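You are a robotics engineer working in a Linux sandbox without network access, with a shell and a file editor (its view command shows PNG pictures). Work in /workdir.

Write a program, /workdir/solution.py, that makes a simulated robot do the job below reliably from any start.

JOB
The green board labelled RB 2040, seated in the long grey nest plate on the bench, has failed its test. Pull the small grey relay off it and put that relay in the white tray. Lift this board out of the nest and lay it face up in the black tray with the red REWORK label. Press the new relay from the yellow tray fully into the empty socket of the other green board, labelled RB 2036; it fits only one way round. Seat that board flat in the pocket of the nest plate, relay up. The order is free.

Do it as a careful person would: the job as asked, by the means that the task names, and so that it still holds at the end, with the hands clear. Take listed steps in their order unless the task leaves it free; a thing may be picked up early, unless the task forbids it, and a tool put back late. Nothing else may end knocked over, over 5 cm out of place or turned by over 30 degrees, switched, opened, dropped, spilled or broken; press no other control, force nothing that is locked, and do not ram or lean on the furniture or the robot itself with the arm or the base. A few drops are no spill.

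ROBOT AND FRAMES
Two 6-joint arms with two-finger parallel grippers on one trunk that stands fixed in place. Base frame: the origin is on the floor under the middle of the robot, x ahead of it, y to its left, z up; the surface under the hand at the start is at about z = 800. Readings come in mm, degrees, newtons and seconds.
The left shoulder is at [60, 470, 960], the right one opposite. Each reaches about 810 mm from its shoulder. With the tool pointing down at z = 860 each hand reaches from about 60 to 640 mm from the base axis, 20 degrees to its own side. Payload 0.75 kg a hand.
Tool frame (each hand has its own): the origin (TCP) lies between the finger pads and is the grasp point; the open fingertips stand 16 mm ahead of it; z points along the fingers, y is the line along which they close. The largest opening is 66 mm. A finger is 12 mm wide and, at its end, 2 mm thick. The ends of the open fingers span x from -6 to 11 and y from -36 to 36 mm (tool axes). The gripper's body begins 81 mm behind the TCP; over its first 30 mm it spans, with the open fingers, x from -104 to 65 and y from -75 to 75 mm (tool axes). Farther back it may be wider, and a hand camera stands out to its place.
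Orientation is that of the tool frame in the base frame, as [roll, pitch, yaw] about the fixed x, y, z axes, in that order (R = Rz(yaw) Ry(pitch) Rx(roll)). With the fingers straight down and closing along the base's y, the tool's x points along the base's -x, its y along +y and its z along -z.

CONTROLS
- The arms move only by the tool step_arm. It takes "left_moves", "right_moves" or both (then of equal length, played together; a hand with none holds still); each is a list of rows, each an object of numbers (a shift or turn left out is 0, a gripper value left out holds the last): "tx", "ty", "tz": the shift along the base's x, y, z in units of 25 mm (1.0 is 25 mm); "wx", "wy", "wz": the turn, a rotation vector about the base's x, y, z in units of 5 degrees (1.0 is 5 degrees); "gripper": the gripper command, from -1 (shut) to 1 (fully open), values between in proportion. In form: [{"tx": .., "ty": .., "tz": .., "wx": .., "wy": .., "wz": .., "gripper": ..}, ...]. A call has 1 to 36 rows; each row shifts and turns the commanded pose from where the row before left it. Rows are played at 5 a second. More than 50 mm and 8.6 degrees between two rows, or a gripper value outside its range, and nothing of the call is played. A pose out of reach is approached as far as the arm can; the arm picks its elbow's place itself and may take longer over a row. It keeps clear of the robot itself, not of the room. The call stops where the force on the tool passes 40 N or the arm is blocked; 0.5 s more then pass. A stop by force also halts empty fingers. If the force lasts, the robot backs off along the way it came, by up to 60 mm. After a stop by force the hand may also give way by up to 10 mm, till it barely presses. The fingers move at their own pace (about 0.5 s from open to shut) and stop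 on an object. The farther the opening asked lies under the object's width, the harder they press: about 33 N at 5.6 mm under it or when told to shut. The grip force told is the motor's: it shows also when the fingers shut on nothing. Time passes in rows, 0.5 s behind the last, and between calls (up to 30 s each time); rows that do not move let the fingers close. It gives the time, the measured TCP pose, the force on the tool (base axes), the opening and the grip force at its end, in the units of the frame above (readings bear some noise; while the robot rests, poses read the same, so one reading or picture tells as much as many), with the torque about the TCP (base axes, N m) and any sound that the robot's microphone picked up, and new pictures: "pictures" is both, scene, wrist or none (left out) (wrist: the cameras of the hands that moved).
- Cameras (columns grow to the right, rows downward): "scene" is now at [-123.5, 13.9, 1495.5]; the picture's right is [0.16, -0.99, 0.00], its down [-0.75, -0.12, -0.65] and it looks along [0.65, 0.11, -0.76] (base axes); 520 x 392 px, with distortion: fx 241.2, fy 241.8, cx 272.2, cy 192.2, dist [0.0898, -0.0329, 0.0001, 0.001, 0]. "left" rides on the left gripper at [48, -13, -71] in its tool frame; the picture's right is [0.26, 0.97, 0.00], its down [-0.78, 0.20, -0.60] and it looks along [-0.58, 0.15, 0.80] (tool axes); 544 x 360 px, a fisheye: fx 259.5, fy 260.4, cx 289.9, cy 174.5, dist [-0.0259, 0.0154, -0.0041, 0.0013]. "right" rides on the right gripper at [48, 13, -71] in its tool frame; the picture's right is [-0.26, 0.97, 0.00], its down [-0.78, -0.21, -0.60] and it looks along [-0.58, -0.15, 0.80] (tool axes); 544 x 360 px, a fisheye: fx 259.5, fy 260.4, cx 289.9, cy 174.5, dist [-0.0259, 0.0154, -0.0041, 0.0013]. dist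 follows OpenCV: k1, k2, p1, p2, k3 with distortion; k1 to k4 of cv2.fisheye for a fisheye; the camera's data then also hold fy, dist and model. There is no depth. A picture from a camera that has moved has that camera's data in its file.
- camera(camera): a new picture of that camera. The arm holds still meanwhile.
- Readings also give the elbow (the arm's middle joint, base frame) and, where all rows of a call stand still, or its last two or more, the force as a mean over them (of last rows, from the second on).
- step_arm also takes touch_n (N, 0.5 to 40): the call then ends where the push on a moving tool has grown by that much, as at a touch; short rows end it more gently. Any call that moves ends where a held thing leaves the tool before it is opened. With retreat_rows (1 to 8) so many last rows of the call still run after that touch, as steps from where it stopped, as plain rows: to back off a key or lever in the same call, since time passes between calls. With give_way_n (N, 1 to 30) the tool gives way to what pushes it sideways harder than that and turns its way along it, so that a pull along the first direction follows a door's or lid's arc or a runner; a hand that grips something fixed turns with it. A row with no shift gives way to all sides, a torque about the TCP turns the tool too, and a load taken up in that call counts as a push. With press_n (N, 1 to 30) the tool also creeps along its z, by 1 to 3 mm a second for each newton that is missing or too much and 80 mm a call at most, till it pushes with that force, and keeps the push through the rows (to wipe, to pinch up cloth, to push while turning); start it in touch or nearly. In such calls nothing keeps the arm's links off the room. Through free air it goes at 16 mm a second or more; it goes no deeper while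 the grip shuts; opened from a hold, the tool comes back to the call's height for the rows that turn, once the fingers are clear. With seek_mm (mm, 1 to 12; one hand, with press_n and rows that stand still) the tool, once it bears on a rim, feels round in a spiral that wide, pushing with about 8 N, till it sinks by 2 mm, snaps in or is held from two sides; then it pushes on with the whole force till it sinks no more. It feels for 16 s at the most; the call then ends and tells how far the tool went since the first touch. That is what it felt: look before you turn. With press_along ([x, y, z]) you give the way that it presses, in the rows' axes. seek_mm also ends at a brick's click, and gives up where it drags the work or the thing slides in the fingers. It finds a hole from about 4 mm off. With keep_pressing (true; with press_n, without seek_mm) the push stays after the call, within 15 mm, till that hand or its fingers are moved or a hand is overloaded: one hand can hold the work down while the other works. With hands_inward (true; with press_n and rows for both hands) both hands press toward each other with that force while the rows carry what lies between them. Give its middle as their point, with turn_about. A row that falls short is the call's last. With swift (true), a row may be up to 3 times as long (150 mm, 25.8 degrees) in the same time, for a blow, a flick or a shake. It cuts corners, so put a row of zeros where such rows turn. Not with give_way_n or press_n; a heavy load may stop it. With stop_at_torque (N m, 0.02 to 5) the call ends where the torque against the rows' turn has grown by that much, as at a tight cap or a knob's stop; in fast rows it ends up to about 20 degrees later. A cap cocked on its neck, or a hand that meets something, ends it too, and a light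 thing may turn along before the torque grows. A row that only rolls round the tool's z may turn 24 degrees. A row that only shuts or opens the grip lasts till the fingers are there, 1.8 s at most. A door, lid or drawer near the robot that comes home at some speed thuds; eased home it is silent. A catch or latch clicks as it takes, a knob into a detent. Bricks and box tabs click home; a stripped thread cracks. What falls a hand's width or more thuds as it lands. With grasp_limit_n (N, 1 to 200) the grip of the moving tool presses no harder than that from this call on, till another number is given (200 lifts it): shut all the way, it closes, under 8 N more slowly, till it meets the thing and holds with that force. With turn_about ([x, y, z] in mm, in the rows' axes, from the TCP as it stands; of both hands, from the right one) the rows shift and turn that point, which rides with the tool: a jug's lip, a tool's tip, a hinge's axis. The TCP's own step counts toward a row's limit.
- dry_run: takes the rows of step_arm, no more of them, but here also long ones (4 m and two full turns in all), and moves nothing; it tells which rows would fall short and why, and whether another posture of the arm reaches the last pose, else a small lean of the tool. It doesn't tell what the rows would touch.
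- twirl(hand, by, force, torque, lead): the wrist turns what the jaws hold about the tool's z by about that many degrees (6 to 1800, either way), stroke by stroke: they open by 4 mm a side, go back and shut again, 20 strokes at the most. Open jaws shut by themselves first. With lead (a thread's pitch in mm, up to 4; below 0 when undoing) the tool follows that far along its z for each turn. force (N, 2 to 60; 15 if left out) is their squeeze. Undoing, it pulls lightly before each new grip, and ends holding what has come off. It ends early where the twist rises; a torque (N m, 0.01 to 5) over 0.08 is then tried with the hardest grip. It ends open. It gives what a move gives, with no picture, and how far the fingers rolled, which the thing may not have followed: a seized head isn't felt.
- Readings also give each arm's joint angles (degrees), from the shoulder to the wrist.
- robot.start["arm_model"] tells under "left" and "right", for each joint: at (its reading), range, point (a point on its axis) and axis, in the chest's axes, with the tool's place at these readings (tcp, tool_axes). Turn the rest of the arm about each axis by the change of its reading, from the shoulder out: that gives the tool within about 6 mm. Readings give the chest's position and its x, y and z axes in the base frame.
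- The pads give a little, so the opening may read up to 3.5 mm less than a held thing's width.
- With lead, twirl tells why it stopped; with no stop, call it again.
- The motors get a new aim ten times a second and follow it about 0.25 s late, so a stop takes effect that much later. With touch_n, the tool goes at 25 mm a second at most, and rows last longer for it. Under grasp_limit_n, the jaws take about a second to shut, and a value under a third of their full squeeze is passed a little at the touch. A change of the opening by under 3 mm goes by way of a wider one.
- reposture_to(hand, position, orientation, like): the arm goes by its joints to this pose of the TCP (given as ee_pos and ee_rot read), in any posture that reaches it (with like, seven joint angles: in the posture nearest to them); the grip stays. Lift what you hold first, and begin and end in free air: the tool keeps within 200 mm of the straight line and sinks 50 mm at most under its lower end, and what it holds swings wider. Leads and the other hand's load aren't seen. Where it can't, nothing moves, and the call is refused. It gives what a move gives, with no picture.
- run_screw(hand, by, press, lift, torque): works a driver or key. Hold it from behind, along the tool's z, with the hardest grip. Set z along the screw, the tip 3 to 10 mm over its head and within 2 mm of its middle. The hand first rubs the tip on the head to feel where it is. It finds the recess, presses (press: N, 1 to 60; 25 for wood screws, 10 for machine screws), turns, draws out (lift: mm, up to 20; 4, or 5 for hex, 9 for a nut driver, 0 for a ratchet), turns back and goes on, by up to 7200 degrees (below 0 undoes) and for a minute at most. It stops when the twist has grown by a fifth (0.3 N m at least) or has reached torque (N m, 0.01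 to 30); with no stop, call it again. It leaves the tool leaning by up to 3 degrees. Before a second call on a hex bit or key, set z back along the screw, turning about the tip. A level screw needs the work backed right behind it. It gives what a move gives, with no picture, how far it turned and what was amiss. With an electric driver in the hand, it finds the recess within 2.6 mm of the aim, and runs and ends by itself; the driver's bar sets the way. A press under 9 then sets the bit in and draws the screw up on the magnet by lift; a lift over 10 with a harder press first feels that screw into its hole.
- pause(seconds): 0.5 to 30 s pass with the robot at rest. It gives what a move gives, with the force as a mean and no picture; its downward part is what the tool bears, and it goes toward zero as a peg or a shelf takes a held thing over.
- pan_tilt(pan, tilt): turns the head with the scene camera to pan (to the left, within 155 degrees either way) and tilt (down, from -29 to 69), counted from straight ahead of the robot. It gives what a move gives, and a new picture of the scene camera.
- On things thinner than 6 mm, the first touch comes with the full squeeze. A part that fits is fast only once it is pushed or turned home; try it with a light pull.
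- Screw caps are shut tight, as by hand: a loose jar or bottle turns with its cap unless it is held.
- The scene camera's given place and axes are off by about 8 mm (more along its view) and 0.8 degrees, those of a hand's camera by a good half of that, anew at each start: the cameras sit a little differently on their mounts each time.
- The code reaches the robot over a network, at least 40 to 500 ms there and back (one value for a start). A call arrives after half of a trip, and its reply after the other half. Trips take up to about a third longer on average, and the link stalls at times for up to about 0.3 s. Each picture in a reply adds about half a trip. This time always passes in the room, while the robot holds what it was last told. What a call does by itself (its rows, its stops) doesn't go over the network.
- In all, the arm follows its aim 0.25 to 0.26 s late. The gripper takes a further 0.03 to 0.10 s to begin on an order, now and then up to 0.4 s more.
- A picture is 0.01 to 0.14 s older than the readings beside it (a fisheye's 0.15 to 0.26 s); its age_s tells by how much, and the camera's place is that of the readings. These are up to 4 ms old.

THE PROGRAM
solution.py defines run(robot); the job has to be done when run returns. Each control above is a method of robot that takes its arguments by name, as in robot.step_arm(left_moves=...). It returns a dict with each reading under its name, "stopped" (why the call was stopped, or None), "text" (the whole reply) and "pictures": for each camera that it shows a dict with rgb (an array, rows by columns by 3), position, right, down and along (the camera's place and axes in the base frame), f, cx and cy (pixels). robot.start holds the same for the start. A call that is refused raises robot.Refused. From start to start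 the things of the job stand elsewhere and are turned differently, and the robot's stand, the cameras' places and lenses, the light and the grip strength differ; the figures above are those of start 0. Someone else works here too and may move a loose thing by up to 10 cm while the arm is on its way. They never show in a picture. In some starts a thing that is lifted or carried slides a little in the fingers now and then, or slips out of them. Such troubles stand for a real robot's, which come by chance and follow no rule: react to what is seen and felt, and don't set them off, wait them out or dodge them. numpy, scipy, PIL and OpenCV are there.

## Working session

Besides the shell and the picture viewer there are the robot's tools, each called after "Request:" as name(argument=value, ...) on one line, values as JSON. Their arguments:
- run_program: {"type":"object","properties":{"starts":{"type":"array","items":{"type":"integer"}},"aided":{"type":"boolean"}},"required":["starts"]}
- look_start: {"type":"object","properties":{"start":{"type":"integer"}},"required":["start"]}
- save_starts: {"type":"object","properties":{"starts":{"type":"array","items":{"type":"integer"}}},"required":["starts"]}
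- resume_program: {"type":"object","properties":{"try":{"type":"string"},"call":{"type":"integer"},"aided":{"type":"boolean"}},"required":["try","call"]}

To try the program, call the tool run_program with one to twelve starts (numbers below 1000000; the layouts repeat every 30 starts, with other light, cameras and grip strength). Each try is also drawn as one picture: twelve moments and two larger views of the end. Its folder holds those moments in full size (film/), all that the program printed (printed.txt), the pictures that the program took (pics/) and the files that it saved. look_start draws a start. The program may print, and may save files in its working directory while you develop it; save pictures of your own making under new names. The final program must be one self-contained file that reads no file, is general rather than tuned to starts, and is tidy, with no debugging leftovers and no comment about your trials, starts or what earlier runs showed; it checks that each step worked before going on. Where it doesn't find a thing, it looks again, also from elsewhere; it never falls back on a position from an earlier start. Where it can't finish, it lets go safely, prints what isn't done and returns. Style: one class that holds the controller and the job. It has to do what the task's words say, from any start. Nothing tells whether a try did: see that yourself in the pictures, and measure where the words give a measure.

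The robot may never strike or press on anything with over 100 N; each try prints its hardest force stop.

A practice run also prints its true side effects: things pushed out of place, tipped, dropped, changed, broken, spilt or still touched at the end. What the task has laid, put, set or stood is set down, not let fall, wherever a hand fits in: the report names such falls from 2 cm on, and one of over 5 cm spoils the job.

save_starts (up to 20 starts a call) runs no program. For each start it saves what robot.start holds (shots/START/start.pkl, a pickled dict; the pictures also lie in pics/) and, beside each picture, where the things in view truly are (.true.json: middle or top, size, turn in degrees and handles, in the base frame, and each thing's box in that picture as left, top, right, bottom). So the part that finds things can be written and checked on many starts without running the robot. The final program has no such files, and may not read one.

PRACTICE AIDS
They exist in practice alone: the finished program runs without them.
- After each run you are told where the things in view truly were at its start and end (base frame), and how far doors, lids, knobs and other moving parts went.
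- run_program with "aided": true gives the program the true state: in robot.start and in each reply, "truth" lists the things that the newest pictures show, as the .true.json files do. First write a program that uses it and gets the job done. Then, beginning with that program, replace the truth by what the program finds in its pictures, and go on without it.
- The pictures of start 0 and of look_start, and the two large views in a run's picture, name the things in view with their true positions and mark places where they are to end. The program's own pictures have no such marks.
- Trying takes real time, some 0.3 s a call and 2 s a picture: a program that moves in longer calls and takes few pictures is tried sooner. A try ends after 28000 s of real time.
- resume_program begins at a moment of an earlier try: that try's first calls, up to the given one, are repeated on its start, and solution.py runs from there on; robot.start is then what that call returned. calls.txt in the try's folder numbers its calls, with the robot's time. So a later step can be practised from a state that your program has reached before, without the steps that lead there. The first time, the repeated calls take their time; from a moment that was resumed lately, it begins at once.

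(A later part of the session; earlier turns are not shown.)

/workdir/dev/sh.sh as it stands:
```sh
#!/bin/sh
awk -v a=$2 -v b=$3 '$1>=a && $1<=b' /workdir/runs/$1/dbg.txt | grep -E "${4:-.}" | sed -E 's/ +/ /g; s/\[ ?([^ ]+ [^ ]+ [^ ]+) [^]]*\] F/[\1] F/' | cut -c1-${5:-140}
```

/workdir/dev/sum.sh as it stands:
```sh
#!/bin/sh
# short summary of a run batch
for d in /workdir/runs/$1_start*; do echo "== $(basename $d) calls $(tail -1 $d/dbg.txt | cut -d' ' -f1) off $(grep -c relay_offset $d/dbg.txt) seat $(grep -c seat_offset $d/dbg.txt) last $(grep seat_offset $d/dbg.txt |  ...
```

Request:
run_program(starts=[257,253,250,251,232,238,227,228,242,241,258,235], aided=true)

```text
start 257: the program ran to its end; ended at 572 s after 213 calls; force stops 0; side effects: none; picture: runs/047_start257/film.png
truly, at the start (base frame, mm): relay board middle [500.0, -114.0, 816.0], turned 90.0 degrees; plug-in relay middle [496.0, -96.0, 820.0], turned 90.0 degrees; weighing tray middle [313.0, -92.0, 817.0], turned -79.0 degrees; rework tray top [330.0, -334.0, 804.0], turned 90.0 degrees; empty-socket board middle [274.0, 150.0, 806.0], turned 48.0 degrees; grey nest pocket top [500.0, -114.0, 809.0], turned 90.0 degrees; plug-in relay middle [445.0, 141.0, 810.0], turned 90.0 degrees; relay tray middle [430.0, 166.0, 809.0], turned 90.0 degrees; rework tray middle [330.0, -334.0, 811.0], turned 90.0 degrees; nest plate middle [500.0, -144.0, 812.0], turned 90.0 degrees; lid valve lever middle [552.0, -445.0, 896.0], turned to -25.0 degrees (shut -25.0, open 25.0)
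truly, at the end (base frame, mm): relay board middle [331.0, -334.0, 810.0], turned -90.0 degrees; plug-in relay middle [314.0, -72.0, 810.0], turned -168.0 degrees; weighing tray middle [313.0, -92.0, 817.0], turned -79.0 degrees; rework tray top [330.0, -334.0, 804.0], turned 90.0 degrees; empty-socket board middle [500.0, -113.0, 816.0], turned 90.0 degrees; grey nest pocket top [500.0, -114.0, 809.0], turned 90.0 degrees; rework tray middle [330.0, -334.0, 811.0], turned 90.0 degrees; lid valve lever middle [552.0, -445.0, 896.0], turned to -25.0 degrees (shut -25.0, open 25.0); start button middle [555.0, 547.0, 860.0], slid to -0.0 (shut 0.0, open 4.0); reset button middle [555.0, 605.0, 860.0], slid to -0.0 (shut 0.0, open 4.0); relay tray middle [430.0, 166.0, 809.0], turned 90.0 degrees; emergency stop button middle [620.0, 555.0, 878.0], slid to 0.0 (shut 0.0, open 8.0); mode dial middle [580.0, 680.0, 864.0], turned to 0.0 degrees (shut 0.0, open 120.0); tool drawer middle [408.0, -410.0, 617.0], slid to 0.0 (shut 0.0, open 380.0); nest plate middle [500.0, -144.0, 812.0], turned 90.0 degrees
truly, parts that move: lid valve lever turns from -25 (shut) to 25 (open) degrees: -25 at the start, -25 to -25 on the way, -25 at the end; emergency stop button slides from 0 (shut) to 8 (open) mm: 0 at the start, 0 to 0 on the way, 0 at the end; tool drawer slides from 0 (shut) to 380 (open) mm: 0 at the start, 0 to 0 on the way, 0 at the end; start button slides from 0 (shut) to 4 (open) mm: -0 at the start, -0 to -0 on the way, -0 at the end; reset button slides from 0 (shut) to 4 (open) mm: -0 at the start, -0 to -0 on the way, -0 at the end; mode dial turns from 0 (shut) to 120 (open) degrees: 0 at the start, 0 to 0 on the way, 0 at the end; acrylic lid turns from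 0 (shut) to 80 (open) degrees: -0 at the start, -0 to -0 on the way, -0 at the end; inner clamp bar turns from 0 (shut) to 88 (open) degrees: 0 at the start, 0 to 0 on the way, 0 at the end
Done: putting the old relay in the white tray
Done: laying board RB 2040 in the black tray
Done: pressing the new relay into board RB 2036
Done: seating board RB 2036 in the nest

start 253: the program ran to its end; ended at 575 s after 177 calls; force stops 0; side effects: none; picture: runs/047_start253/film.png
truly, at the start (base frame, mm): relay board middle [550.0, 135.0, 816.0], turned 90.0 degrees; plug-in relay middle [546.0, 153.0, 820.0], turned 90.0 degrees; weighing tray middle [370.0, 135.0, 817.0], turned 90.0 degrees; rework tray top [380.0, -85.0, 804.0], turned 90.0 degrees; empty-socket board middle [354.0, 273.0, 806.0], turned -28.0 degrees; grey nest pocket top [550.0, 135.0, 809.0], turned 90.0 degrees; rework tray middle [380.0, -85.0, 811.0], turned 90.0 degrees; plug-in relay middle [495.0, 390.0, 810.0], turned 90.0 degrees; relay tray middle [480.0, 415.0, 809.0], turned 90.0 degrees; nest plate middle [550.0, 105.0, 812.0], turned 90.0 degrees
truly, at the end (base frame, mm): relay board middle [376.0, -51.0, 810.0], turned 93.0 degrees; plug-in relay middle [369.0, 104.0, 810.0], turned 90.0 degrees; weighing tray middle [370.0, 135.0, 817.0], turned 90.0 degrees; rework tray top [380.0, -85.0, 804.0], turned 90.0 degrees; empty-socket board middle [552.0, 136.0, 816.0], turned 90.0 degrees; grey nest pocket top [551.0, 135.0, 809.0], turned 90.0 degrees; relay tray middle [480.0, 415.0, 809.0], turned 90.0 degrees; lid valve lever middle [602.0, -445.0, 896.0], turned to -25.0 degrees (shut -25.0, open 25.0); rework tray middle [380.0, -85.0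, 811.0], turned 90.0 degrees
truly, parts that move: lid valve lever turns from -25 (shut) to 25 (open) degrees: -25 at the start, -25 to -25 on the way, -25 at the end; start button slides from 0 (shut) to 4 (open) mm: -0 at the start, -0 to -0 on the way, -0 at the end; reset button slides from 0 (shut) to 4 (open) mm: -0 at the start, -0 to -0 on the way, -0 at the end; acrylic lid turns from 0 (shut) to 80 (open) degrees: -0 at the start, -0 to -0 on the way, -0 at the end; outer clamp bar turns from 0 (shut) to 88 (open) degrees: 0 at the start, 0 to 0 on the way, 0 at the end; outer toggle clamp turns from 0 (shut) to 58 (open) degrees: -0 at the start, -0 to -0 on the way, -0 at the end; emergency stop button slides from 0 (shut) to 8 (open) mm: 0 at the start, 0 to 0 on the way, 0 at the end; grey nest probes slides from 0 (shut) to 2 (open) mm: -0 at the start, -0 to -0 on the way, -0 at the end
Done: putting the old relay in the white tray
Done: laying board RB 2040 in the black tray
Done: pressing the new relay into board RB 2036
Done: seating board RB 2036 in the nest

start 250: the program ran to its end; ended at 553 s after 187 calls; force stops 0; side effects: none; picture: runs/047_start250/film.png
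truly, at the start (base frame, mm): relay board middle [500.0, 129.0, 816.0], turned 90.0 degrees; plug-in relay middle [496.0, 147.0, 820.0], turned 90.0 degrees; weighing tray middle [296.0, 128.0, 817.0], turned 170.0 degrees; rework tray top [330.0, -91.0, 804.0], turned 90.0 degrees; empty-socket board middle [263.0, 380.0, 806.0], turned -89.0 degrees; grey nest pocket top [500.0, 129.0, 809.0], turned 90.0 degrees; lid valve lever middle [552.0, -445.0, 896.0], turned to -25.0 degrees (shut -25.0, open 25.0); plug-in relay middle [445.0, 384.0, 810.0], turned 90.0 degrees; relay tray middle [430.0, 409.0, 809.0], turned 90.0 degrees; start button middle [555.0, 547.0, 860.0], slid to -0.0 (shut 0.0, open 4.0); emergency stop button middle [620.0, 555.0, 878.0], slid to 0.0 (shut 0.0, open 8.0); reset button middle [555.0, 605.0, 860.0], slid to -0.0 (shut 0.0, open 4.0); nest plate middle [500.0, 99.0, 812.0], turned 90.0 degrees; mode dial middle [580.0, 680.0, 864.0], turned to 0.0 degrees (shut 0.0, open 120.0); tool drawer middle [408.0, -410.0, 617.0], slid to 0.0 (shut 0.0, open 380.0)
truly, at the end (base frame, mm): relay board middle [327.0, -58.0, 810.0], turned -89.0 degrees; plug-in relay middle [291.0, 118.0, 810.0], turned -97.0 degrees; weighing tray middle [296.0, 128.0, 817.0], turned 170.0 degrees; rework tray top [330.0, -91.0, 804.0], turned 90.0 degrees; empty-socket board middle [500.0, 129.0, 816.0], turned 90.0 degrees; grey nest pocket top [500.0, 129.0, 809.0], turned 90.0 degrees; relay tray middle [430.0, 409.0, 809.0], turned 90.0 degrees; lid valve lever middle [552.0, -445.0, 896.0], turned to -25.0 degrees (shut -25.0, open 25.0); start button middle [555.0, 547.0, 860.0], slid to -0.0 (shut 0.0, open 4.0); reset button middle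 [555.0, 605.0, 860.0], slid to -0.0 (shut 0.0, open 4.0); emergency stop button middle [620.0, 555.0, 878.0], slid to 0.0 (shut 0.0, open 8.0); rework tray middle [330.0, -91.0, 811.0], turned 90.0 degrees; tool drawer middle [408.0, -410.0, 617.0], slid to 0.0 (shut 0.0, open 380.0); mode dial middle [580.0, 680.0, 864.0], turned to 0.0 degrees (shut 0.0, open 120.0); plug-in relay middle [496.0, 147.0, 820.0], turned 90.0 degrees
truly, parts that move: lid valve lever turns from -25 (shut) to 25 (open) degrees: -25 at the start, -25 to -25 on the way, -25 at the end; start button slides from 0 (shut) to 4 (open) mm: -0 at the start, -0 to -0 on the way, -0 at the end; emergency stop button slides from 0 (shut) to 8 (open) mm: 0 at the start, 0 to 0 on the way, 0 at the end; reset button slides from 0 (shut) to 4 (open) mm: -0 at the start, -0 to -0 on the way, -0 at the end; mode dial turns from 0 (shut) to 120 (open) degrees: 0 at the start, 0 to 0 on the way, 0 at the end; tool drawer slides from 0 (shut) to 380 (open) mm: 0 at the start, 0 to 0 on the way, 0 at the end; acrylic lid turns from 0 (shut) to 80 (open) degrees: -0 at the start, -0 to -0 on the way, -0 at the end; outer clamp bar turns from 0 (shut) to 88 (open) degrees: 0 at the start, 0 to 0 on the way, 0 at the end
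Done: putting the old relay in the white tray
Done: laying board RB 2040 in the black tray
Done: pressing the new relay into board RB 2036
Done: seating board RB 2036 in the nest

start 251: the program ran to its end; ended at 756 s after 280 calls; force stops 0; side effects: none; picture: runs/047_start251/film.png
truly, at the start (base frame, mm): relay board middle [500.0, -128.0, 816.0], turned 90.0 degrees; plug-in relay middle [496.0, -110.0, 820.0], turned 90.0 degrees; weighing tray middle [283.0, -71.0, 817.0], turned 91.0 degrees; rework tray top [330.0, -348.0, 804.0], turned 90.0 degrees; empty-socket board middle [273.0, 79.0, 806.0], turned 45.0 degrees; grey nest pocket top [500.0, -128.0, 809.0], turned 90.0 degrees; plug-in relay middle [445.0, 127.0, 810.0], turned 90.0 degrees; relay tray middle [430.0, 152.0, 809.0], turned 90.0 degrees; rework tray middle [330.0, -348.0, 811.0], turned 90.0 degrees; nest plate middle [500.0, -158.0, 812.0], turned 90.0 degrees
truly, at the end (base frame, mm): relay board middle [336.0, -343.0, 810.0], turned -90.0 degrees; plug-in relay middle [297.0, -56.0, 810.0], turned -165.0 degrees; weighing tray middle [285.0, -68.0, 817.0], turned 91.0 degrees; rework tray top [330.0, -348.0, 804.0], turned 90.0 degrees; empty-socket board middle [501.0, -128.0, 816.0], turned 90.0 degrees; grey nest pocket top [500.0, -128.0, 809.0], turned 90.0 degrees; rework tray middle [330.0, -348.0, 811.0], turned 90.0 degrees; lid valve lever middle [552.0, -495.0, 896.0], turned to -25.0 degrees (shut -25.0, open 25.0); start button middle [555.0, 497.0, 860.0], slid to -0.0 (shut 0.0, open 4.0); reset button middle [555.0, 555.0, 860.0], slid to -0.0 (shut 0.0, open 4.0); emergency stop button middle [620.0, 505.0, 878.0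], slid to 0.0 (shut 0.0, open 8.0); mode dial middle [580.0, 630.0, 864.0], turned to 0.0 degrees (shut 0.0, open 120.0); relay tray middle [430.0, 152.0, 809.0], turned 90.0 degrees; tool drawer middle [408.0, -460.0, 617.0], slid to 0.0 (shut 0.0, open 380.0); tester power switch middle [580.0, 698.0, 864.0], turned to 60.0 degrees (shut 0.0, open 60.0); nest plate middle [500.0, -158.0, 812.0], turned 90.0 degrees
truly, parts that move: start button slides from 0 (shut) to 4 (open) mm: -0 at the start, -0 to -0 on the way, -0 at the end; reset button slides from 0 (shut) to 4 (open) mm: -0 at the start, -0 to -0 on the way, -0 at the end; emergency stop button slides from 0 (shut) to 8 (open) mm: 0 at the start, 0 to 0 on the way, 0 at the end; lid valve lever turns from -25 (shut) to 25 (open) degrees: -25 at the start, -25 to -25 on the way, -25 at the end; tool drawer slides from 0 (shut) to 380 (open) mm: 0 at the start, 0 to 0 on the way, 0 at the end; acrylic lid turns from 0 (shut) to 80 (open) degrees: -0 at the start, -0 to -0 on the way, -0 at the end; inner clamp bar turns from 0 (shut) to 88 (open) degrees: 0 at the start, 0 to 0 on the way, 0 at the end; outer clamp bar turns from 0 (shut) to 88 (open) degrees: 0 at the start, 0 to 0 on the way, 0 at the end
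Trouble: the new relay is not fully home
Done: putting the old relay in the white tray
Done: laying board RB 2040 in the black tray
Done: pressing the new relay into board RB 2036
Done: seating board RB 2036 in the nest

start 232: the program ran to its end; ended at 509 s after 173 calls; force stops 0; side effects: none; picture: runs/047_start232/film.png
truly, at the start (base frame, mm): relay board middle [500.0, 28.0, 816.0], turned 90.0 degrees; plug-in relay middle [496.0, 46.0, 820.0], turned 90.0 degrees; weighing tray middle [320.0, 28.0, 817.0], turned 90.0 degrees; rework tray top [330.0, -192.0, 804.0], turned 90.0 degrees; empty-socket board middle [281.0, 294.0, 806.0], turned -29.0 degrees; grey nest pocket top [500.0, 28.0, 809.0], turned 90.0 degrees; rework tray middle [330.0, -192.0, 811.0], turned 90.0 degrees; plug-in relay middle [445.0, 283.0, 810.0], turned 90.0 degrees; relay tray middle [430.0, 308.0, 809.0], turned 90.0 degrees; start button middle [555.0, 447.0, 860.0], slid to -0.0 (shut 0.0, open 4.0); nest plate middle [500.0, -2.0, 812.0], turned 90.0 degrees; emergency stop button middle [620.0, 455.0, 878.0], slid to 0.0 (shut 0.0, open 8.0); reset button middle [555.0, 505.0, 860.0], slid to -0.0 (shut 0.0, open 4.0); mode dial middle [580.0, 580.0, 864.0], turned to 0.0 degrees (shut 0.0, open 120.0)
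truly, at the end (base frame, mm): relay board middle [324.0, -153.0, 810.0], turned 92.0 degrees; plug-in relay middle [326.0, 4.0, 810.0], turned 92.0 degrees; weighing tray middle [320.0, 28.0, 817.0], turned 90.0 degrees; rework tray top [330.0, -192.0, 804.0], turned 90.0 degrees; empty-socket board middle [501.0, 28.0, 816.0], turned 90.0 degrees; grey nest pocket top [501.0, 28.0, 809.0], turned 90.0 degrees; relay tray middle [430.0, 308.0, 809.0], turned 90.0 degrees; lid valve lever middle [552.0, -545.0, 896.0], turned to -25.0 degrees (shut -25.0, open 25.0); rework tray middle [330.0, -192.0, 811.0], turned 90.0 degrees; start button middle [555.0, 447.0, 860.0], slid to -0.0 (shut 0.0, open 4.0); reset button middle [555.0, 505.0, 860.0], slid to -0.0 (shut 0.0, open 4.0); mode dial middle [580.0, 580.0, 864.0], turned to 0.0 degrees (shut 0.0, open 120.0); emergency stop button middle [620.0, 455.0, 878.0], slid to 0.0 (shut 0.0, open 8.0); tester power switch middle [580.0, 648.0, 864.0], turned to 60.0 degrees (shut 0.0, open 60.0); tool drawer middle [408.0, -510.0, 617.0], slid to 0.0 (shut 0.0, open 380.0)
truly, parts that move: start button slides from 0 (shut) to 4 (open) mm: -0 at the start, -0 to -0 on the way, -0 at the end; emergency stop button slides from 0 (shut) to 8 (open) mm: 0 at the start, 0 to 0 on the way, 0 at the end; reset button slides from 0 (shut) to 4 (open) mm: -0 at the start, -0 to -0 on the way, -0 at the end; mode dial turns from 0 (shut) to 120 (open) degrees: 0 at the start, 0 to 0 on the way, 0 at the end; tester power switch turns from 0 (shut) to 60 (open) degrees: 60 at the start, 60 to 60 on the way, 60 at the end; lid valve lever turns from -25 (shut) to 25 (open) degrees: -25 at the start, -25 to -25 on the way,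 -25 at the end; tool drawer slides from 0 (shut) to 380 (open) mm: 0 at the start, 0 to 0 on the way, 0 at the end; acrylic lid turns from 0 (shut) to 80 (open) degrees: -0 at the start, -0 to -0 on the way, -0 at the end
Done: putting the old relay in the white tray
Done: laying board RB 2040 in the black tray
Done: pressing the new relay into board RB 2036
Done: seating board RB 2036 in the nest

start 238: the program ran to its end; ended at 597 s after 216 calls; force stops 0; side effects: none; picture: runs/047_start238/film.png
truly, at the start (base frame, mm): relay board middle [550.0, -75.0, 816.0], turned 90.0 degrees; plug-in relay middle [546.0, -57.0, 820.0], turned 90.0 degrees; weighing tray middle [348.0, -73.0, 817.0], turned -178.0 degrees; rework tray top [359.0, -322.0, 804.0], turned 92.0 degrees; empty-socket board middle [321.0, 98.0, 806.0], turned -18.0 degrees; grey nest pocket top [550.0, -75.0, 809.0], turned 90.0 degrees; plug-in relay middle [495.0, 180.0, 810.0], turned 90.0 degrees; relay tray middle [480.0, 205.0, 809.0], turned 90.0 degrees; rework tray middle [359.0, -322.0, 811.0], turned 92.0 degrees; nest plate middle [550.0, -105.0, 812.0], turned 90.0 degrees; lid valve lever middle [602.0, -445.0, 896.0], turned to -25.0 degrees (shut -25.0, open 25.0)
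truly, at the end (base frame, mm): relay board middle [363.0, -325.0, 810.0], turned 92.0 degrees; plug-in relay middle [349.0, -60.0, 810.0], turned 92.0 degrees; weighing tray middle [349.0, -72.0, 817.0], turned -178.0 degrees; rework tray top [359.0, -322.0, 804.0], turned 92.0 degrees; empty-socket board middle [548.0, -73.0, 816.0], turned 90.0 degrees; grey nest pocket top [548.0, -73.0, 809.0], turned 90.0 degrees; rework tray middle [359.0, -322.0, 811.0], turned 92.0 degrees; lid valve lever middle [602.0, -445.0, 896.0], turned to -25.0 degrees (shut -25.0, open 25.0); start button middle [605.0, 547.0, 860.0], slid to -0.0 (shut 0.0, open 4.0); relay tray middle [480.0, 205.0, 809.0], turned 90.0 degrees; reset button middle [605.0, 605.0, 860.0], slid to -0.0 (shut 0.0, open 4.0)
truly, parts that move: lid valve lever turns from -25 (shut) to 25 (open) degrees: -25 at the start, -25 to -25 on the way, -25 at the end; start button slides from 0 (shut) to 4 (open) mm: -0 at the start, -0 to -0 on the way, -0 at the end; tool drawer slides from 0 (shut) to 380 (open) mm: 0 at the start, 0 to 0 on the way, 0 at the end; reset button slides from 0 (shut) to 4 (open) mm: -0 at the start, -0 to -0 on the way, -0 at the end; acrylic lid turns from 0 (shut) to 80 (open) degrees: -0 at the start, -0 to -0 on the way, -0 at the end; inner clamp bar turns from 0 (shut) to 88 (open) degrees: 0 at the start, 0 to 0 on the way, 0 at the end; inner toggle clamp turns from 0 (shut) to 58 (open) degrees: -0 at the start, -0 to -0 on the way, -0 at the end; outer clamp bar turns from 0 (shut) to 88 (open) degrees: 0 at the start, 0 to 0 on the way, 0 at the end
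Trouble: board RB 2040 slipped out of the right hand
Done: putting the old relay in the white tray
Done: laying board RB 2040 in the black tray
Done: pressing the new relay into board RB 2036
Done: seating board RB 2036 in the nest

start 227: the program ran to its end; ended at 842 s after 289 calls; force stops 0; side effects: none; picture: runs/047_start227/film.png
truly, at the start (base frame, mm): relay board middle [500.0, -114.0, 816.0], turned 90.0 degrees; plug-in relay middle [496.0, -96.0, 820.0], turned 90.0 degrees; weighing tray middle [313.0, -92.0, 817.0], turned -79.0 degrees; rework tray top [330.0, -334.0, 804.0], turned 90.0 degrees; empty-socket board middle [274.0, 150.0, 806.0], turned 48.0 degrees; grey nest pocket top [500.0, -114.0, 809.0], turned 90.0 degrees; rework tray middle [330.0, -334.0, 811.0], turned 90.0 degrees; plug-in relay middle [445.0, 141.0, 810.0], turned 90.0 degrees; relay tray middle [430.0, 166.0, 809.0], turned 90.0 degrees; nest plate middle [500.0, -144.0, 812.0], turned 90.0 degrees; lid valve lever middle [552.0, -445.0, 896.0], turned to -25.0 degrees (shut -25.0, open 25.0)
truly, at the end (base frame, mm): relay board middle [326.0, -346.0, 810.0], turned 90.0 degrees; plug-in relay middle [315.0, -96.0, 810.0], turned -167.0 degrees; weighing tray middle [313.0, -92.0, 817.0], turned -79.0 degrees; rework tray top [330.0, -334.0, 804.0], turned 90.0 degrees; empty-socket board middle [502.0, -115.0, 816.0], turned 90.0 degrees; grey nest pocket top [501.0, -114.0, 809.0], turned 90.0 degrees; rework tray middle [330.0, -334.0, 811.0], turned 90.0 degrees; lid valve lever middle [552.0, -445.0, 896.0], turned to -25.0 degrees (shut -25.0, open 25.0); start button middle [555.0, 547.0, 860.0], slid to -0.0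 (shut 0.0, open 4.0); relay tray middle [430.0, 166.0, 809.0], turned 90.0 degrees; emergency stop button middle [620.0, 555.0, 878.0], slid to 0.0 (shut 0.0, open 8.0); tool drawer middle [408.0, -410.0, 617.0], slid to 0.0 (shut 0.0, open 380.0); nest plate middle [501.0, -144.0, 812.0], turned 90.0 degrees
truly, parts that move: lid valve lever turns from -25 (shut) to 25 (open) degrees: -25 at the start, -25 to -25 on the way, -25 at the end; start button slides from 0 (shut) to 4 (open) mm: -0 at the start, -0 to -0 on the way, -0 at the end; emergency stop button slides from 0 (shut) to 8 (open) mm: 0 at the start, 0 to 0 on the way, 0 at the end; tool drawer slides from 0 (shut) to 380 (open) mm: 0 at the start, 0 to 0 on the way, 0 at the end; acrylic lid turns from 0 (shut) to 80 (open) degrees: -0 at the start, -0 to -0 on the way, -0 at the end; inner clamp bar turns from 0 (shut) to 88 (open) degrees: 0 at the start, 0 to 0 on the way, 0 at the end; inner toggle clamp turns from 0 (shut) to 58 (open) degrees: -0 at the start, -0 to -0 on the way, -0 at the end; mode dial turns from 0 (shut) to 120 (open) degrees: 0 at the start, 0 to 0 on the way, 0 at the end
Trouble: the new relay has come off its board
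Done: putting the old relay in the white tray
Done: laying board RB 2040 in the black tray
Done: pressing the new relay into board RB 2036
Done: seating board RB 2036 in the nest

start 228: the program ran to its end; ended at 470 s after 166 calls; force stops 0; side effects: none; picture: runs/047_start228/film.png
truly, at the start (base frame, mm): relay board middle [500.0, 108.0, 816.0], turned 90.0 degrees; plug-in relay middle [496.0, 126.0, 820.0], turned 90.0 degrees; weighing tray middle [295.0, 118.0, 817.0], turned -164.0 degrees; rework tray top [330.0, -112.0, 804.0], turned 90.0 degrees; empty-socket board middle [272.0, 280.0, 806.0], turned -106.0 degrees; grey nest pocket top [500.0, 108.0, 809.0], turned 90.0 degrees; rework tray middle [330.0, -112.0, 811.0], turned 90.0 degrees; nest plate middle [500.0, 78.0, 812.0], turned 90.0 degrees; plug-in relay middle [445.0, 363.0, 810.0], turned 90.0 degrees; relay tray middle [430.0, 388.0, 809.0], turned 90.0 degrees; start button middle [555.0, 547.0, 860.0], slid to -0.0 (shut 0.0, open 4.0); emergency stop button middle [620.0, 555.0, 878.0], slid to 0.0 (shut 0.0, open 8.0)
truly, at the end (base frame, mm): relay board middle [316.0, -62.0, 810.0], turned 90.0 degrees; plug-in relay middle [291.0, 124.0, 810.0], turned 103.0 degrees; weighing tray middle [295.0, 118.0, 817.0], turned -164.0 degrees; rework tray top [330.0, -112.0, 804.0], turned 90.0 degrees; empty-socket board middle [500.0, 108.0, 816.0], turned 89.0 degrees; grey nest pocket top [500.0, 108.0, 809.0], turned 90.0 degrees; relay tray middle [430.0, 388.0, 809.0], turned 90.0 degrees; lid valve lever middle [552.0, -445.0, 896.0], turned to -25.0 degrees (shut -25.0, open 25.0); start button middle [555.0, 547.0, 860.0], slid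 to -0.0 (shut 0.0, open 4.0); reset button middle [555.0, 605.0, 860.0], slid to -0.0 (shut 0.0, open 4.0); rework tray middle [330.0, -112.0, 811.0], turned 90.0 degrees; emergency stop button middle [620.0, 555.0, 878.0], slid to 0.0 (shut 0.0, open 8.0); tool drawer middle [408.0, -410.0, 617.0], slid to 0.0 (shut 0.0, open 380.0); mode dial middle [580.0, 680.0, 864.0], turned to 0.0 degrees (shut 0.0, open 120.0)
truly, parts that move: start button slides from 0 (shut) to 4 (open) mm: -0 at the start, -0 to -0 on the way, -0 at the end; emergency stop button slides from 0 (shut) to 8 (open) mm: 0 at the start, 0 to 0 on the way, 0 at the end; mode dial turns from 0 (shut) to 120 (open) degrees: 0 at the start, 0 to 0 on the way, 0 at the end; lid valve lever turns from -25 (shut) to 25 (open) degrees: -25 at the start, -25 to -25 on the way, -25 at the end; tool drawer slides from 0 (shut) to 380 (open) mm: 0 at the start, 0 to 0 on the way, 0 at the end; reset button slides from 0 (shut) to 4 (open) mm: -0 at the start, -0 to -0 on the way, -0 at the end; acrylic lid turns from 0 (shut) to 80 (open) degrees: -0 at the start, -0 to -0 on the way, -0 at the end; outer clamp bar turns from 0 (shut) to 88 (open) degrees: 0 at the start, 0 to 0 on the way, 0 at the end
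Done: putting the old relay in the white tray
Done: laying board RB 2040 in the black tray
Done: pressing the new relay into board RB 2036
Done: seating board RB 2036 in the nest

start 242: the program ran to its end; ended at 518 s after 167 calls; force stops 0; side effects: none; picture: runs/047_start242/film.png
truly, at the start (base frame, mm): relay board middle [550.0, 181.0, 816.0], turned 90.0 degrees; weighing tray middle [370.0, 181.0, 817.0], turned 90.0 degrees; rework tray top [380.0, -39.0, 804.0], turned 90.0 degrees; empty-socket board middle [315.0, 413.0, 806.0], turned -101.0 degrees; grey nest pocket top [550.0, 181.0, 809.0], turned 90.0 degrees; rework tray middle [380.0, -39.0, 811.0], turned 90.0 degrees; plug-in relay middle [495.0, 436.0, 810.0], turned 90.0 degrees; relay tray middle [480.0, 461.0, 809.0], turned 90.0 degrees; nest plate middle [550.0, 151.0, 812.0], turned 90.0 degrees; start button middle [605.0, 547.0, 860.0], slid to -0.0 (shut 0.0, open 4.0); emergency stop button middle [670.0, 555.0, 878.0], slid to 0.0 (shut 0.0, open 8.0)
truly, at the end (base frame, mm): relay board middle [375.0, 3.0, 810.0], turned 91.0 degrees; plug-in relay middle [372.0, 158.0, 810.0], turned 89.0 degrees; weighing tray middle [370.0, 181.0, 817.0], turned 90.0 degrees; rework tray top [379.0, -39.0, 804.0], turned 90.0 degrees; empty-socket board middle [550.0, 182.0, 816.0], turned 90.0 degrees; grey nest pocket top [549.0, 182.0, 809.0], turned 90.0 degrees; relay tray middle [480.0, 461.0, 809.0], turned 90.0 degrees; lid valve lever middle [602.0, -445.0, 896.0], turned to -25.0 degrees (shut -25.0, open 25.0); start button middle [605.0, 547.0, 860.0], slid to -0.0 (shut 0.0, open 4.0); reset button middle [605.0, 605.0, 860.0],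 slid to -0.0 (shut 0.0, open 4.0); plug-in relay middle [546.0, 200.0, 820.0], turned 90.0 degrees
truly, parts that move: start button slides from 0 (shut) to 4 (open) mm: -0 at the start, -0 to -0 on the way, -0 at the end; emergency stop button slides from 0 (shut) to 8 (open) mm: 0 at the start, 0 to 0 on the way, 0 at the end; lid valve lever turns from -25 (shut) to 25 (open) degrees: -25 at the start, -25 to -25 on the way, -25 at the end; reset button slides from 0 (shut) to 4 (open) mm: -0 at the start, -0 to -0 on the way, -0 at the end; outer clamp bar turns from 0 (shut) to 88 (open) degrees: 0 at the start, 0 to 0 on the way, 0 at the end; acrylic lid turns from 0 (shut) to 80 (open) degrees: -0 at the start, -0 to -0 on the way, -0 at the end; outer toggle clamp turns from 0 (shut) to 58 (open) degrees: -0 at the start, -0 to -0 on the way, -0 at the end; grey nest probes slides from 0 (shut) to 2 (open) mm: -0 at the start, -0 to -0 on the way, -0 at the end
Done: putting the old relay in the white tray
Done: laying board RB 2040 in the black tray
Done: pressing the new relay into board RB 2036
Done: seating board RB 2036 in the nest

start 241: the program ran to its end; ended at 485 s after 180 calls; force stops 0; side effects: none; picture: runs/047_start241/film.png
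truly, at the start (base frame, mm): relay board middle [548.0, 60.0, 816.0], turned 90.0 degrees; plug-in relay middle [544.0, 78.0, 820.0], turned 90.0 degrees; weighing tray middle [362.0, 81.0, 817.0], turned 95.0 degrees; rework tray top [352.0, -192.0, 804.0], turned 84.0 degrees; empty-socket board middle [341.0, 270.0, 806.0], turned 53.0 degrees; grey nest pocket top [548.0, 60.0, 809.0], turned 90.0 degrees; plug-in relay middle [493.0, 315.0, 810.0], turned 90.0 degrees; relay tray middle [478.0, 340.0, 809.0], turned 90.0 degrees; rework tray middle [352.0, -192.0, 811.0], turned 84.0 degrees; nest plate middle [548.0, 30.0, 812.0], turned 90.0 degrees; start button middle [555.0, 547.0, 860.0], slid to -0.0 (shut 0.0, open 4.0); emergency stop button middle [620.0, 555.0, 878.0], slid to 0.0 (shut 0.0, open 8.0); reset button middle [555.0, 605.0, 860.0], slid to -0.0 (shut 0.0, open 4.0); outer clamp bar middle [824.0, 267.0, 917.0], turned to 0.0 degrees (shut 0.0, open 88.0); outer toggle clamp middle [835.0, 295.0, 952.0], turned to -0.0 degrees (shut 0.0, open 58.0); acrylic lid middle [807.0, 76.0, 932.0], turned to -0.0 degrees (shut 0.0, open 80.0)
truly, at the end (base frame, mm): relay board middle [359.0, -144.0, 810.0], turned 84.0 degrees; plug-in relay middle [362.0, 83.0, 810.0], turned 96.0 degrees; weighing tray middle [362.0, 81.0, 817.0], turned 95.0 degrees; rework tray top [352.0, -192.0, 804.0], turned 84.0 degrees; empty-socket board middle [548.0, 59.0, 816.0], turned 90.0 degrees; grey nest pocket top [548.0, 60.0, 809.0], turned 90.0 degrees; lid valve lever middle [552.0, -445.0, 896.0], turned to -25.0 degrees (shut -25.0, open 25.0); relay tray middle [478.0, 340.0, 809.0], turned 90.0 degrees; rework tray middle [352.0, -192.0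, 811.0], turned 84.0 degrees; start button middle [555.0, 547.0, 860.0], slid to -0.0 (shut 0.0, open 4.0); reset button middle [555.0, 605.0, 860.0], slid to -0.0 (shut 0.0, open 4.0); emergency stop button middle [620.0, 555.0, 878.0], slid to 0.0 (shut 0.0, open 8.0); mode dial middle [580.0, 680.0, 864.0], turned to 0.0 degrees (shut 0.0, open 120.0); tool drawer middle [408.0, -410.0, 617.0], slid to 0.0 (shut 0.0, open 380.0)
truly, parts that move: start button slides from 0 (shut) to 4 (open) mm: -0 at the start, -0 to -0 on the way, -0 at the end; emergency stop button slides from 0 (shut) to 8 (open) mm: 0 at the start, 0 to 0 on the way, 0 at the end; reset button slides from 0 (shut) to 4 (open) mm: -0 at the start, -0 to -0 on the way, -0 at the end; outer clamp bar turns from 0 (shut) to 88 (open) degrees: 0 at the start, 0 to 0 on the way, 0 at the end; outer toggle clamp turns from 0 (shut) to 58 (open) degrees: -0 at the start, -0 to -0 on the way, -0 at the end; acrylic lid turns from 0 (shut) to 80 (open) degrees: -0 at the start, -0 to -0 on the way, -0 at the end; mode dial turns from 0 (shut) to 120 (open) degrees: 0 at the start, 0 to 0 on the way, 0 at the end; tool drawer slides from 0 (shut) to 380 (open) mm: 0 at the start, 0 to 0 on the way, 0 at the end
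Trouble: board RB 2036 slipped out of the left hand
Done: putting the old relay in the white tray
Done: laying board RB 2040 in the black tray
Done: pressing the new relay into board RB 2036
Done: seating board RB 2036 in the nest

start 258: the program ran to its end; ended at 465 s after 162 calls; force stops 0; side effects: none; picture: runs/047_start258/film.png
truly, at the start (base frame, mm): relay board middle [500.0, 108.0, 816.0], turned 90.0 degrees; plug-in relay middle [496.0, 126.0, 820.0], turned 90.0 degrees; weighing tray middle [295.0, 118.0, 817.0], turned -164.0 degrees; rework tray top [330.0, -112.0, 804.0], turned 90.0 degrees; empty-socket board middle [272.0, 280.0, 806.0], turned -106.0 degrees; grey nest pocket top [500.0, 108.0, 809.0], turned 90.0 degrees; rework tray middle [330.0, -112.0, 811.0], turned 90.0 degrees; nest plate middle [500.0, 78.0, 812.0], turned 90.0 degrees; plug-in relay middle [445.0, 363.0, 810.0], turned 90.0 degrees; relay tray middle [430.0, 388.0, 809.0], turned 90.0 degrees; start button middle [555.0, 547.0, 860.0], slid to -0.0 (shut 0.0, open 4.0); reset button middle [555.0, 605.0, 860.0], slid to -0.0 (shut 0.0, open 4.0); emergency stop button middle [620.0, 555.0, 878.0], slid to 0.0 (shut 0.0, open 8.0)
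truly, at the end (base frame, mm): relay board middle [327.0, -68.0, 810.0], turned 91.0 degrees; plug-in relay middle [296.0, 116.0, 810.0], turned 103.0 degrees; weighing tray middle [296.0, 117.0, 817.0], turned -164.0 degrees; rework tray top [330.0, -112.0, 804.0], turned 90.0 degrees; empty-socket board middle [500.0, 107.0, 816.0], turned 90.0 degrees; grey nest pocket top [500.0, 108.0, 809.0], turned 90.0 degrees; relay tray middle [430.0, 388.0, 809.0], turned 90.0 degrees; lid valve lever middle [552.0, -445.0, 896.0], turned to -25.0 degrees (shut -25.0, open 25.0); start button middle [555.0, 547.0, 860.0], slid to -0.0 (shut 0.0, open 4.0); reset button middle [555.0, 605.0, 860.0], slid to -0.0 (shut 0.0, open 4.0); rework tray middle [330.0, -112.0, 811.0], turned 90.0 degrees; emergency stop button middle [620.0, 555.0, 878.0], slid to 0.0 (shut 0.0, open 8.0); tool drawer middle [408.0, -410.0, 617.0], slid to 0.0 (shut 0.0, open 380.0); mode dial middle [580.0, 680.0, 864.0], turned to 0.0 degrees (shut 0.0, open 120.0); plug-in relay middle [496.0, 125.0, 820.0], turned 90.0 degrees
truly, parts that move: start button slides from 0 (shut) to 4 (open) mm: -0 at the start, -0 to -0 on the way, -0 at the end; reset button slides from 0 (shut) to 4 (open) mm: -0 at the start, -0 to -0 on the way, -0 at the end; emergency stop button slides from 0 (shut) to 8 (open) mm: 0 at the start, 0 to 0 on the way, 0 at the end; mode dial turns from 0 (shut) to 120 (open) degrees: 0 at the start, 0 to 0 on the way, 0 at the end; lid valve lever turns from -25 (shut) to 25 (open) degrees: -25 at the start, -25 to -25 on the way, -25 at the end; tool drawer slides from 0 (shut) to 380 (open) mm: 0 at the start, 0 to 0 on the way, 0 at the end; acrylic lid turns from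 0 (shut) to 80 (open) degrees: -0 at the start, -0 to -0 on the way, -0 at the end; outer clamp bar turns from 0 (shut) to 88 (open) degrees: 0 at the start, 0 to 0 on the way, 0 at the end
Done: putting the old relay in the white tray
Done: laying board RB 2040 in the black tray
Done: pressing the new relay into board RB 2036
Done: seating board RB 2036 in the nest

start 235: the program ran to its end; ended at 468 s after 170 calls; force stops 0; side effects: none; picture: runs/047_start235/film.png
truly, at the start (base frame, mm): relay board middle [550.0, 44.0, 816.0], turned 90.0 degrees; plug-in relay middle [546.0, 62.0, 820.0], turned 90.0 degrees; weighing tray middle [353.0, 44.0, 817.0], turned 74.0 degrees; rework tray top [349.0, -187.0, 804.0], turned -89.0 degrees; empty-socket board middle [358.0, 196.0, 806.0], turned -172.0 degrees; grey nest pocket top [550.0, 44.0, 809.0], turned 90.0 degrees; rework tray middle [349.0, -187.0, 811.0], turned -89.0 degrees; nest plate middle [550.0, 14.0, 812.0], turned 90.0 degrees; plug-in relay middle [495.0, 299.0, 810.0], turned 90.0 degrees; relay tray middle [480.0, 324.0, 809.0], turned 90.0 degrees
truly, at the end (base frame, mm): relay board middle [348.0, -146.0, 810.0], turned 92.0 degrees; plug-in relay middle [352.0, 17.0, 810.0], turned 75.0 degrees; weighing tray middle [353.0, 44.0, 817.0], turned 74.0 degrees; rework tray top [349.0, -187.0, 804.0], turned -89.0 degrees; empty-socket board middle [550.0, 44.0, 816.0], turned 90.0 degrees; grey nest pocket top [550.0, 44.0, 809.0], turned 90.0 degrees; relay tray middle [480.0, 324.0, 809.0], turned 90.0 degrees; rework tray middle [349.0, -187.0, 811.0], turned -89.0 degrees; lid valve lever middle [602.0, -495.0, 896.0], turned to -25.0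 degrees (shut -25.0, open 25.0); reset button middle [605.0, 555.0, 860.0], slid to -0.0 (shut 0.0, open 4.0); emergency stop button middle [670.0, 505.0, 878.0], slid to 0.0 (shut 0.0, open 8.0); mode dial middle [630.0, 630.0, 864.0], turned to 0.0 degrees (shut 0.0, open 120.0)
truly, parts that move: reset button slides from 0 (shut) to 4 (open) mm: -0 at the start, -0 to -0 on the way, -0 at the end; emergency stop button slides from 0 (shut) to 8 (open) mm: 0 at the start, 0 to 0 on the way, 0 at the end; mode dial turns from 0 (shut) to 120 (open) degrees: 0 at the start, 0 to 0 on the way, 0 at the end; lid valve lever turns from -25 (shut) to 25 (open) degrees: -25 at the start, -25 to -25 on the way, -25 at the end; start button slides from 0 (shut) to 4 (open) mm: -0 at the start, -0 to -0 on the way, -0 at the end; acrylic lid turns from 0 (shut) to 80 (open) degrees: -0 at the start, -0 to -0 on the way, -0 at the end; outer clamp bar turns from 0 (shut) to 88 (open) degrees: 0 at the start, 0 to 0 on the way, 0 at the end; outer toggle clamp turns from 0 (shut) to 58 (open) degrees: -0 at the start, -0 to -0 on the way, -0 at the end
Done: putting the old relay in the white tray
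Done: laying board RB 2040 in the black tray
Done: pressing the new relay into board RB 2036
Done: seating board RB 2036 in the nest
```

```bash
cd /workdir; cp -r src old/src_047; dev/sum.sh 047 130 5; cat dev/logwrap.py | head -80
```

```text
== 047_start227 calls 289 off 8 seat 10 last  (-1.0,-1.1,0.1 y0.0 t0.2) 
166 TROUBLE seat_new_board the new relay has come off its board
== 047_start228 calls 166 off 4 seat 6 last  (0.3,0.3,0.2 y-0.6 t0.1) 
== 047_start232 calls 173 off 7 seat 6 last  (-0.0,-0.8,0.1 y-0.3 t0.1) 
== 047_start235 calls 170 off 4 seat 6 last  (-0.5,-0.4,-0.3 y0.0 t0.7) 
== 047_start238 calls 216 off 4 seat 9 last  (-0.1,-1.1,-0.3 y-0.3 t0.2) 
80 STOP stopped in row 12 (right hand): the held thing left the tool; the commanded pose is now the measured one ['take_over', 'ca
80 TROUBLE move board RB 2040 slipped out of the right hand
== 047_start241 calls 180 off 4 seat 6 last  (-1.0,-0.2,0.0 y0.0 t0.1) 
139 STOP stopped in row 13 (left hand): the held thing left the tool; the commanded pose is now the measured one ['take_over', 'ca
139 TROUBLE move board RB 2036 slipped out of the left hand
== 047_start242 calls 167 off 4 seat 6 last  (-0.2,-0.8,-0.0 y0.3 t0.4) 
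== 047_start250 calls 187 off 4 seat 6 last  (-0.3,0.0,-0.2 y0.0 t0.5) 
== 047_start251 calls 280 off 23 seat 7 last  (0.6,-1.1,0.1 y-0.0 t0.3) 
196 TROUBLE fit_new_relay the new relay is not fully home
== 047_start253 calls 177 off 4 seat 6 last  (0.1,-1.1,-1.1 y0.3 t0.5) 
== 047_start257 calls 213 off 5 seat 6 last  (0.7,0.4,0.1 y-0.2 t0.2) 
== 047_start258 calls 162 off 4 seat 6 last  (-1.0,-0.8,-0.1 y-0.0 t0.2) 


Trouble=RuntimeError
import pickle, traceback, time as _time
np.set_printoptions(precision=1,suppress=True,linewidth=200)
SHORT={'relay board':'OB','empty-socket board':'NB','weighing tray':'white','rework tray':'black','relay tray':'yellow'}
def P(M):
    if isinstance(M,np.ndarray) and M.shape==(4,4):
        if M[2,2]<-0.3:
            d=M@shift(*TIP)@inv(DOWN);y,p,r=Rotation.from_matrix(d[:3,:3]).as_euler('ZYX',degrees=True);return 'H(%.1f,%.1f,%.1f y%.0f p%.0f r%.0f)'%(*d[:3,3],y,p,r)
        return '(%.1f,%.1f,%.1f y%.1f t%.1f)'%(*M[:3,3],yaw_of(M),tilt_of(M))
    if isinstance(M,np.ndarray): return str(M) if M.size<=6 else '..'
    if isinstance(M,(tuple,list)): return ' '.join(P(m) for m in M)
    if isinstance(M,dict) or M is None: return ''
    if isinstance(M,float): return '%.2f'%M
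    return str(M).replace('board RB 2040','OB').replace('board RB 2036','NB')
class Logged:
    def __init__(s,robot):
        s.r=robot;s.start=robot.start;s.Refused=robot.Refused;s.log=[dict(robot.start,fn='start')];s.truth={};s.job=None;s.out=open('dbg.txt','w');s.take(robot.start)
    def take(s,o):
        rel=sorted((*t['centre'],t['yaw'],t['tilt']) for t in o.get('truth') or [] if t['name']=='plug-in relay')
        for t in o.get('truth') or []:
            n=SHORT.get(t['name'])
            if n:
                v=(*t.get('centre',t.get('top'))[:2+(n in('OB','NB'))],t['yaw'],t.get('tilt',0))
                if n not in s.truth or abs(np.subtract(v,s.truth[n])).max()>1.5: s.say('   TRUE',n,' '.join('%g'%x for x in v));s.truth[n]=v
        known=s.truth.setdefault('relays',[])
        for v in rel:
            if not any(abs(np.subtract(v,k)).max()<1.5 for k in known): known.append(v);s.say('   TRUE relay',' '.join('%g'%x for x in v))
    def say(s,*a):
        print(len(s.log)-1,*a,file=s.out);s.out.flush()
    def __getattr__(s,name):
        f=getattr(s.r,name)
        def g(**kw):
            o=f(**kw)
            d=dict(o,fn=name,kw=kw,stack=[f.name for f in traceback.extract_stack()[-14:-1] if f.name!='traced'])
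            if s.job is not None: d['state']=pickle.dumps({k:v for k,v in s.job.__dict__.items() if k not in('robot','now','bare') and not callable(v)})
            s.log.append(d);s.take(o)
            if o.get('stopped'): s.say('STOP',o['stopped'],d['stack'][-5:])
            for k in o:
                if 'hear' in k or 'reach' in k or 'note' in k: s.say('NOTE',k,o[k])
            return o
        return g
    def save(s): pickle.dump(s.log,open('log.pkl','wb'));s.out.close()
def trace(j,r,name,after=lambda *a:''):
    f=getattr(j,name,None)
    if f is None: return
    def traced(*a,**k):
        try: o=f(*a,**k)
        except Trouble as e:
            if not hasattr(e,'told'): e.told=1;r.say('TROUBLE',name,e)
            raise
        r.say(name,P(a),'->',P(o),P(after(*a)));return o
    setattr(j,name,traced)
def traces(j,r):
    for n in 'survey plan_pull plan_carry look_over locate set_aside relay_offset let_go remove_old_relay rework_old_board fit_new_relay seat_new_board find_mount seat_offset'.split(): trace(j,r,n)
    for n in('move','travel'): trace(j,r,n,lambda h,G,*a:(between(G@shift(*TIP),j.tool(h)@shift(*TIP)),'F',np.array(j.now[h+'_wrist_force']).round().astype(int)))
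    trace(j,r,'see',lambda h,n,*a:j.place[n])
    trace(j,r,'see_load',lambda h:(j.load_pose(h),inv(j.held[h]['pose']),j.gap(h)))
    trace(j,r,'pick',lambda h,*a:j.gap(h));trace(j,r,'nudge',lambda h,*a:j.tool(h))
def run(robot):
    r=Logged(robot);j=RelayJob(r);r.job=j;traces(j,r)
    try: j.work()
    except Exception: r.say(traceback.format_exc());raise
    finally: r.save()
```

```bash
cd /workdir/dev; ./sh.sh 047_start227 125 200 "TRUE|NOTE|TROUBLE|relay_offset|pick|let_go|see_load" 130 | head -40; echo; ./sh.sh 047_start251 105 250 "TRUE|NOTE|TROUBLE|relay_offset|pick|let_go" 100 | head -70
```

```text
126 pick left the new relay H(0.0,0.0,-5.4 y180 p-16 r0) -> 11.50
127 TRUE relay 448 140 836 90 0
128 TRUE relay 283 169 838 48 0
130 see_load left -> (283.7,164.3,843.3 y47.3 t0.3) H(0.3,0.2,-3.1 y-180 p-16 r0) 11.50
130 relay_offset left -> (2.3,1.5,28.8 y-0.6 t0.3) 
131 TRUE relay 282 165 826 48 1
132 see_load left -> (281.9,160.2,829.9 y47.7 t1.2) H(1.8,0.5,-1.5 y-180 p-15 r-0) 11.50
132 relay_offset left -> (-2.2,-0.0,15.1 y-0.1 t1.2) 
133 TRUE relay 284 168 824 49 1
134 TRUE relay 283 166 809 48 0
134 NOTE heard snap
135 see_load left -> (283.0,161.2,814.0 y47.7 t0.1) H(1.6,0.5,-1.8 y-180 p-15 r-0) 11.50
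135 relay_offset left -> (-1.1,-0.2,-1.1 y-0.6 t0.4) 
138 TRUE NB 273 152 813 48 0
138 TRUE relay 282 168 817 48 0
139 see_load left -> (282.4,163.2,822.4 y47.5 t0.3) H(0.9,0.3,-2.6 y-180 p-15 r-0) 11.50
139 relay_offset left -> (-0.4,-0.0,-0.4 y-0.5 t0.4) 
140 TRUE NB 273 152 806 48 0
140 TRUE relay 282 168 809 48 0
144 let_go left -> 
163 NOTE heard pop
163 pick left NB H(18.0,4.0,7.2 y180 p0 r0) -> 11.90
164 TRUE relay 279 168 857 47 1
165 TRUE relay 288 75 860 119 1
166 TROUBLE seat_new_board the new relay has come off its board
167 TRUE relay 287 77 819 120 1
168 TRUE relay 301 63 819 150 0
169 see_load left -> (301.4,59.6,825.4 y149.6 t0.4) H(0.4,0.3,-7.1 y-179 p-0 r-0) 11.90
170 TRUE relay 299 63 817 151 0
171 TRUE relay 299 63 806 151 0
175 let_go left -> 
193 pick left the new relay H(0.0,0.0,-5.4 y0 p16 r0) -> 11.40
194 TRUE relay 300 61 833 151 0
195 TRUE relay 290 126 826 -55 1
196 TRUE relay 283 172 829 49 2
198 see_load left -> (284.0,169.1,835.3 y48.5 t1.9) H(-1.0,-0.2,-3.9 y-0 p16 r-0) 11.60
198 relay_offset left -> (4.3,0.1,19.9 y0.8 t1.7) 
199 TRUE relay 283 169 826 49 1
200 see_load left -> (283.7,165.9,832.8 y48.1 t0.7) H(-1.0,-0.2,-4.0 y0 p16 r-0) 11.60
200 relay_offset left -> (1.3,-1.7,17.0 y0.4 t0.8) 

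121 pick left the new relay H(0.0,0.0,-5.4 y0 p16 r0) -> 11.60
122 TRUE relay 443 128 836 90 0
123 TRUE relay 282 95 841 45 0
125 relay_offset left -> (-0.5,1.5,31.9 y0.0 t0.7) 
126 TRUE relay 282 93 828 45 1
127 relay_offset left -> (-1.2,-0.4,18.2 y-0.2 t0.7) 
128 TRUE relay 283 95 821 45 0
129 TRUE relay 284 93 810 45 1
130 relay_offset left -> (-0.3,0.1,0.6 y0.6 t0.9) 
131 NOTE heard pop
133 TRUE relay 283 93 815 46 0
134 relay_offset left -> (-0.1,0.3,6.2 y0.2 t1.1) 
135 TRUE relay 283 95 819 45 1
136 TRUE NB 274 77 806 46 0
137 relay_offset left -> (-0.2,-0.1,0.7 y-0.9 t0.8) 
138 NOTE heard pop
139 NOTE heard snap
140 NOTE heard pop
141 relay_offset left -> (-0.0,0.2,6.1 y-1.4 t1.1) 
142 TRUE relay 283 96 819 47 1
143 TRUE relay 284 93 810 47 0
144 relay_offset left -> (-0.2,0.1,0.6 y0.1 t0.9) 
147 NOTE heard pop
148 relay_offset left -> (-0.1,0.3,6.4 y0.0 t1.0) 
149 TRUE relay 284 96 821 47 1
150 TRUE NB 276 77 806 47 0
150 TRUE relay 286 93 810 47 0
150 NOTE heard snap
151 relay_offset left -> (-0.2,-0.1,0.5 y-0.3 t0.9) 
152 NOTE heard pop
153 NOTE heard snap
154 TRUE relay 285 93 816 47 0
154 NOTE heard pop
155 relay_offset left -> (-0.1,0.2,6.6 y-0.7 t1.0) 
156 TRUE relay 285 95 819 48 1
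157 TRUE NB 278 77 806 47 0
158 relay_offset left -> (-0.2,-0.1,0.6 y0.5 t0.9) 
159 NOTE heard snap
161 TRUE relay 287 93 816 48 0
161 NOTE heard pop
162 relay_offset left -> (0.0,0.4,6.7 y-0.4 t1.4) 
163 TRUE relay 287 95 820 48 1
164 TRUE relay 288 93 810 48 0
164 NOTE heard snap
165 relay_offset left -> (-0.2,-0.0,0.5 y-0.3 t0.9) 
168 NOTE heard pop
169 relay_offset left -> (-0.1,1.1,6.8 y-0.6 t1.3) 
170 TRUE relay 289 96 819 48 1
171 TRUE NB 280 75 806 48 0
171 TRUE relay 290 92 812 48 0
172 relay_offset left -> (0.8,0.2,3.0 y0.2 t1.1) 
173 TRUE relay 290 94 818 48 1
174 TRUE relay 292 91 812 48 0
175 relay_offset left -> (1.6,-1.4,3.0 y0.2 t1.0) 
176 TRUE NB 283 75 806 47 0
176 TRUE relay 289 92 819 48 1
177 TRUE relay 291 89 813 48 0
178 relay_offset left -> (-1.5,0.1,4.0 y0.7 t1.1) 
179 TRUE relay 293 92 819 47 1
180 TRUE relay 294 90 810 47 0
181 relay_offset left -> (-0.2,-0.2,0.7 y0.4 t0.3) 
182 NOTE heard pop
183 NOTE heard snap
184 TRUE NB 285 73 812 46 1
184 TRUE relay 295 89 816 47 1
185 relay_offset left -> (-0.1,-0.0,0.4 y0.5 t0.9) 
186 TRUE NB 286 72 806 46 0
186 TRUE relay 296 88 810 47 2
186 NOTE heard pop
188 TRUE NB 282 76 806 47 0
```

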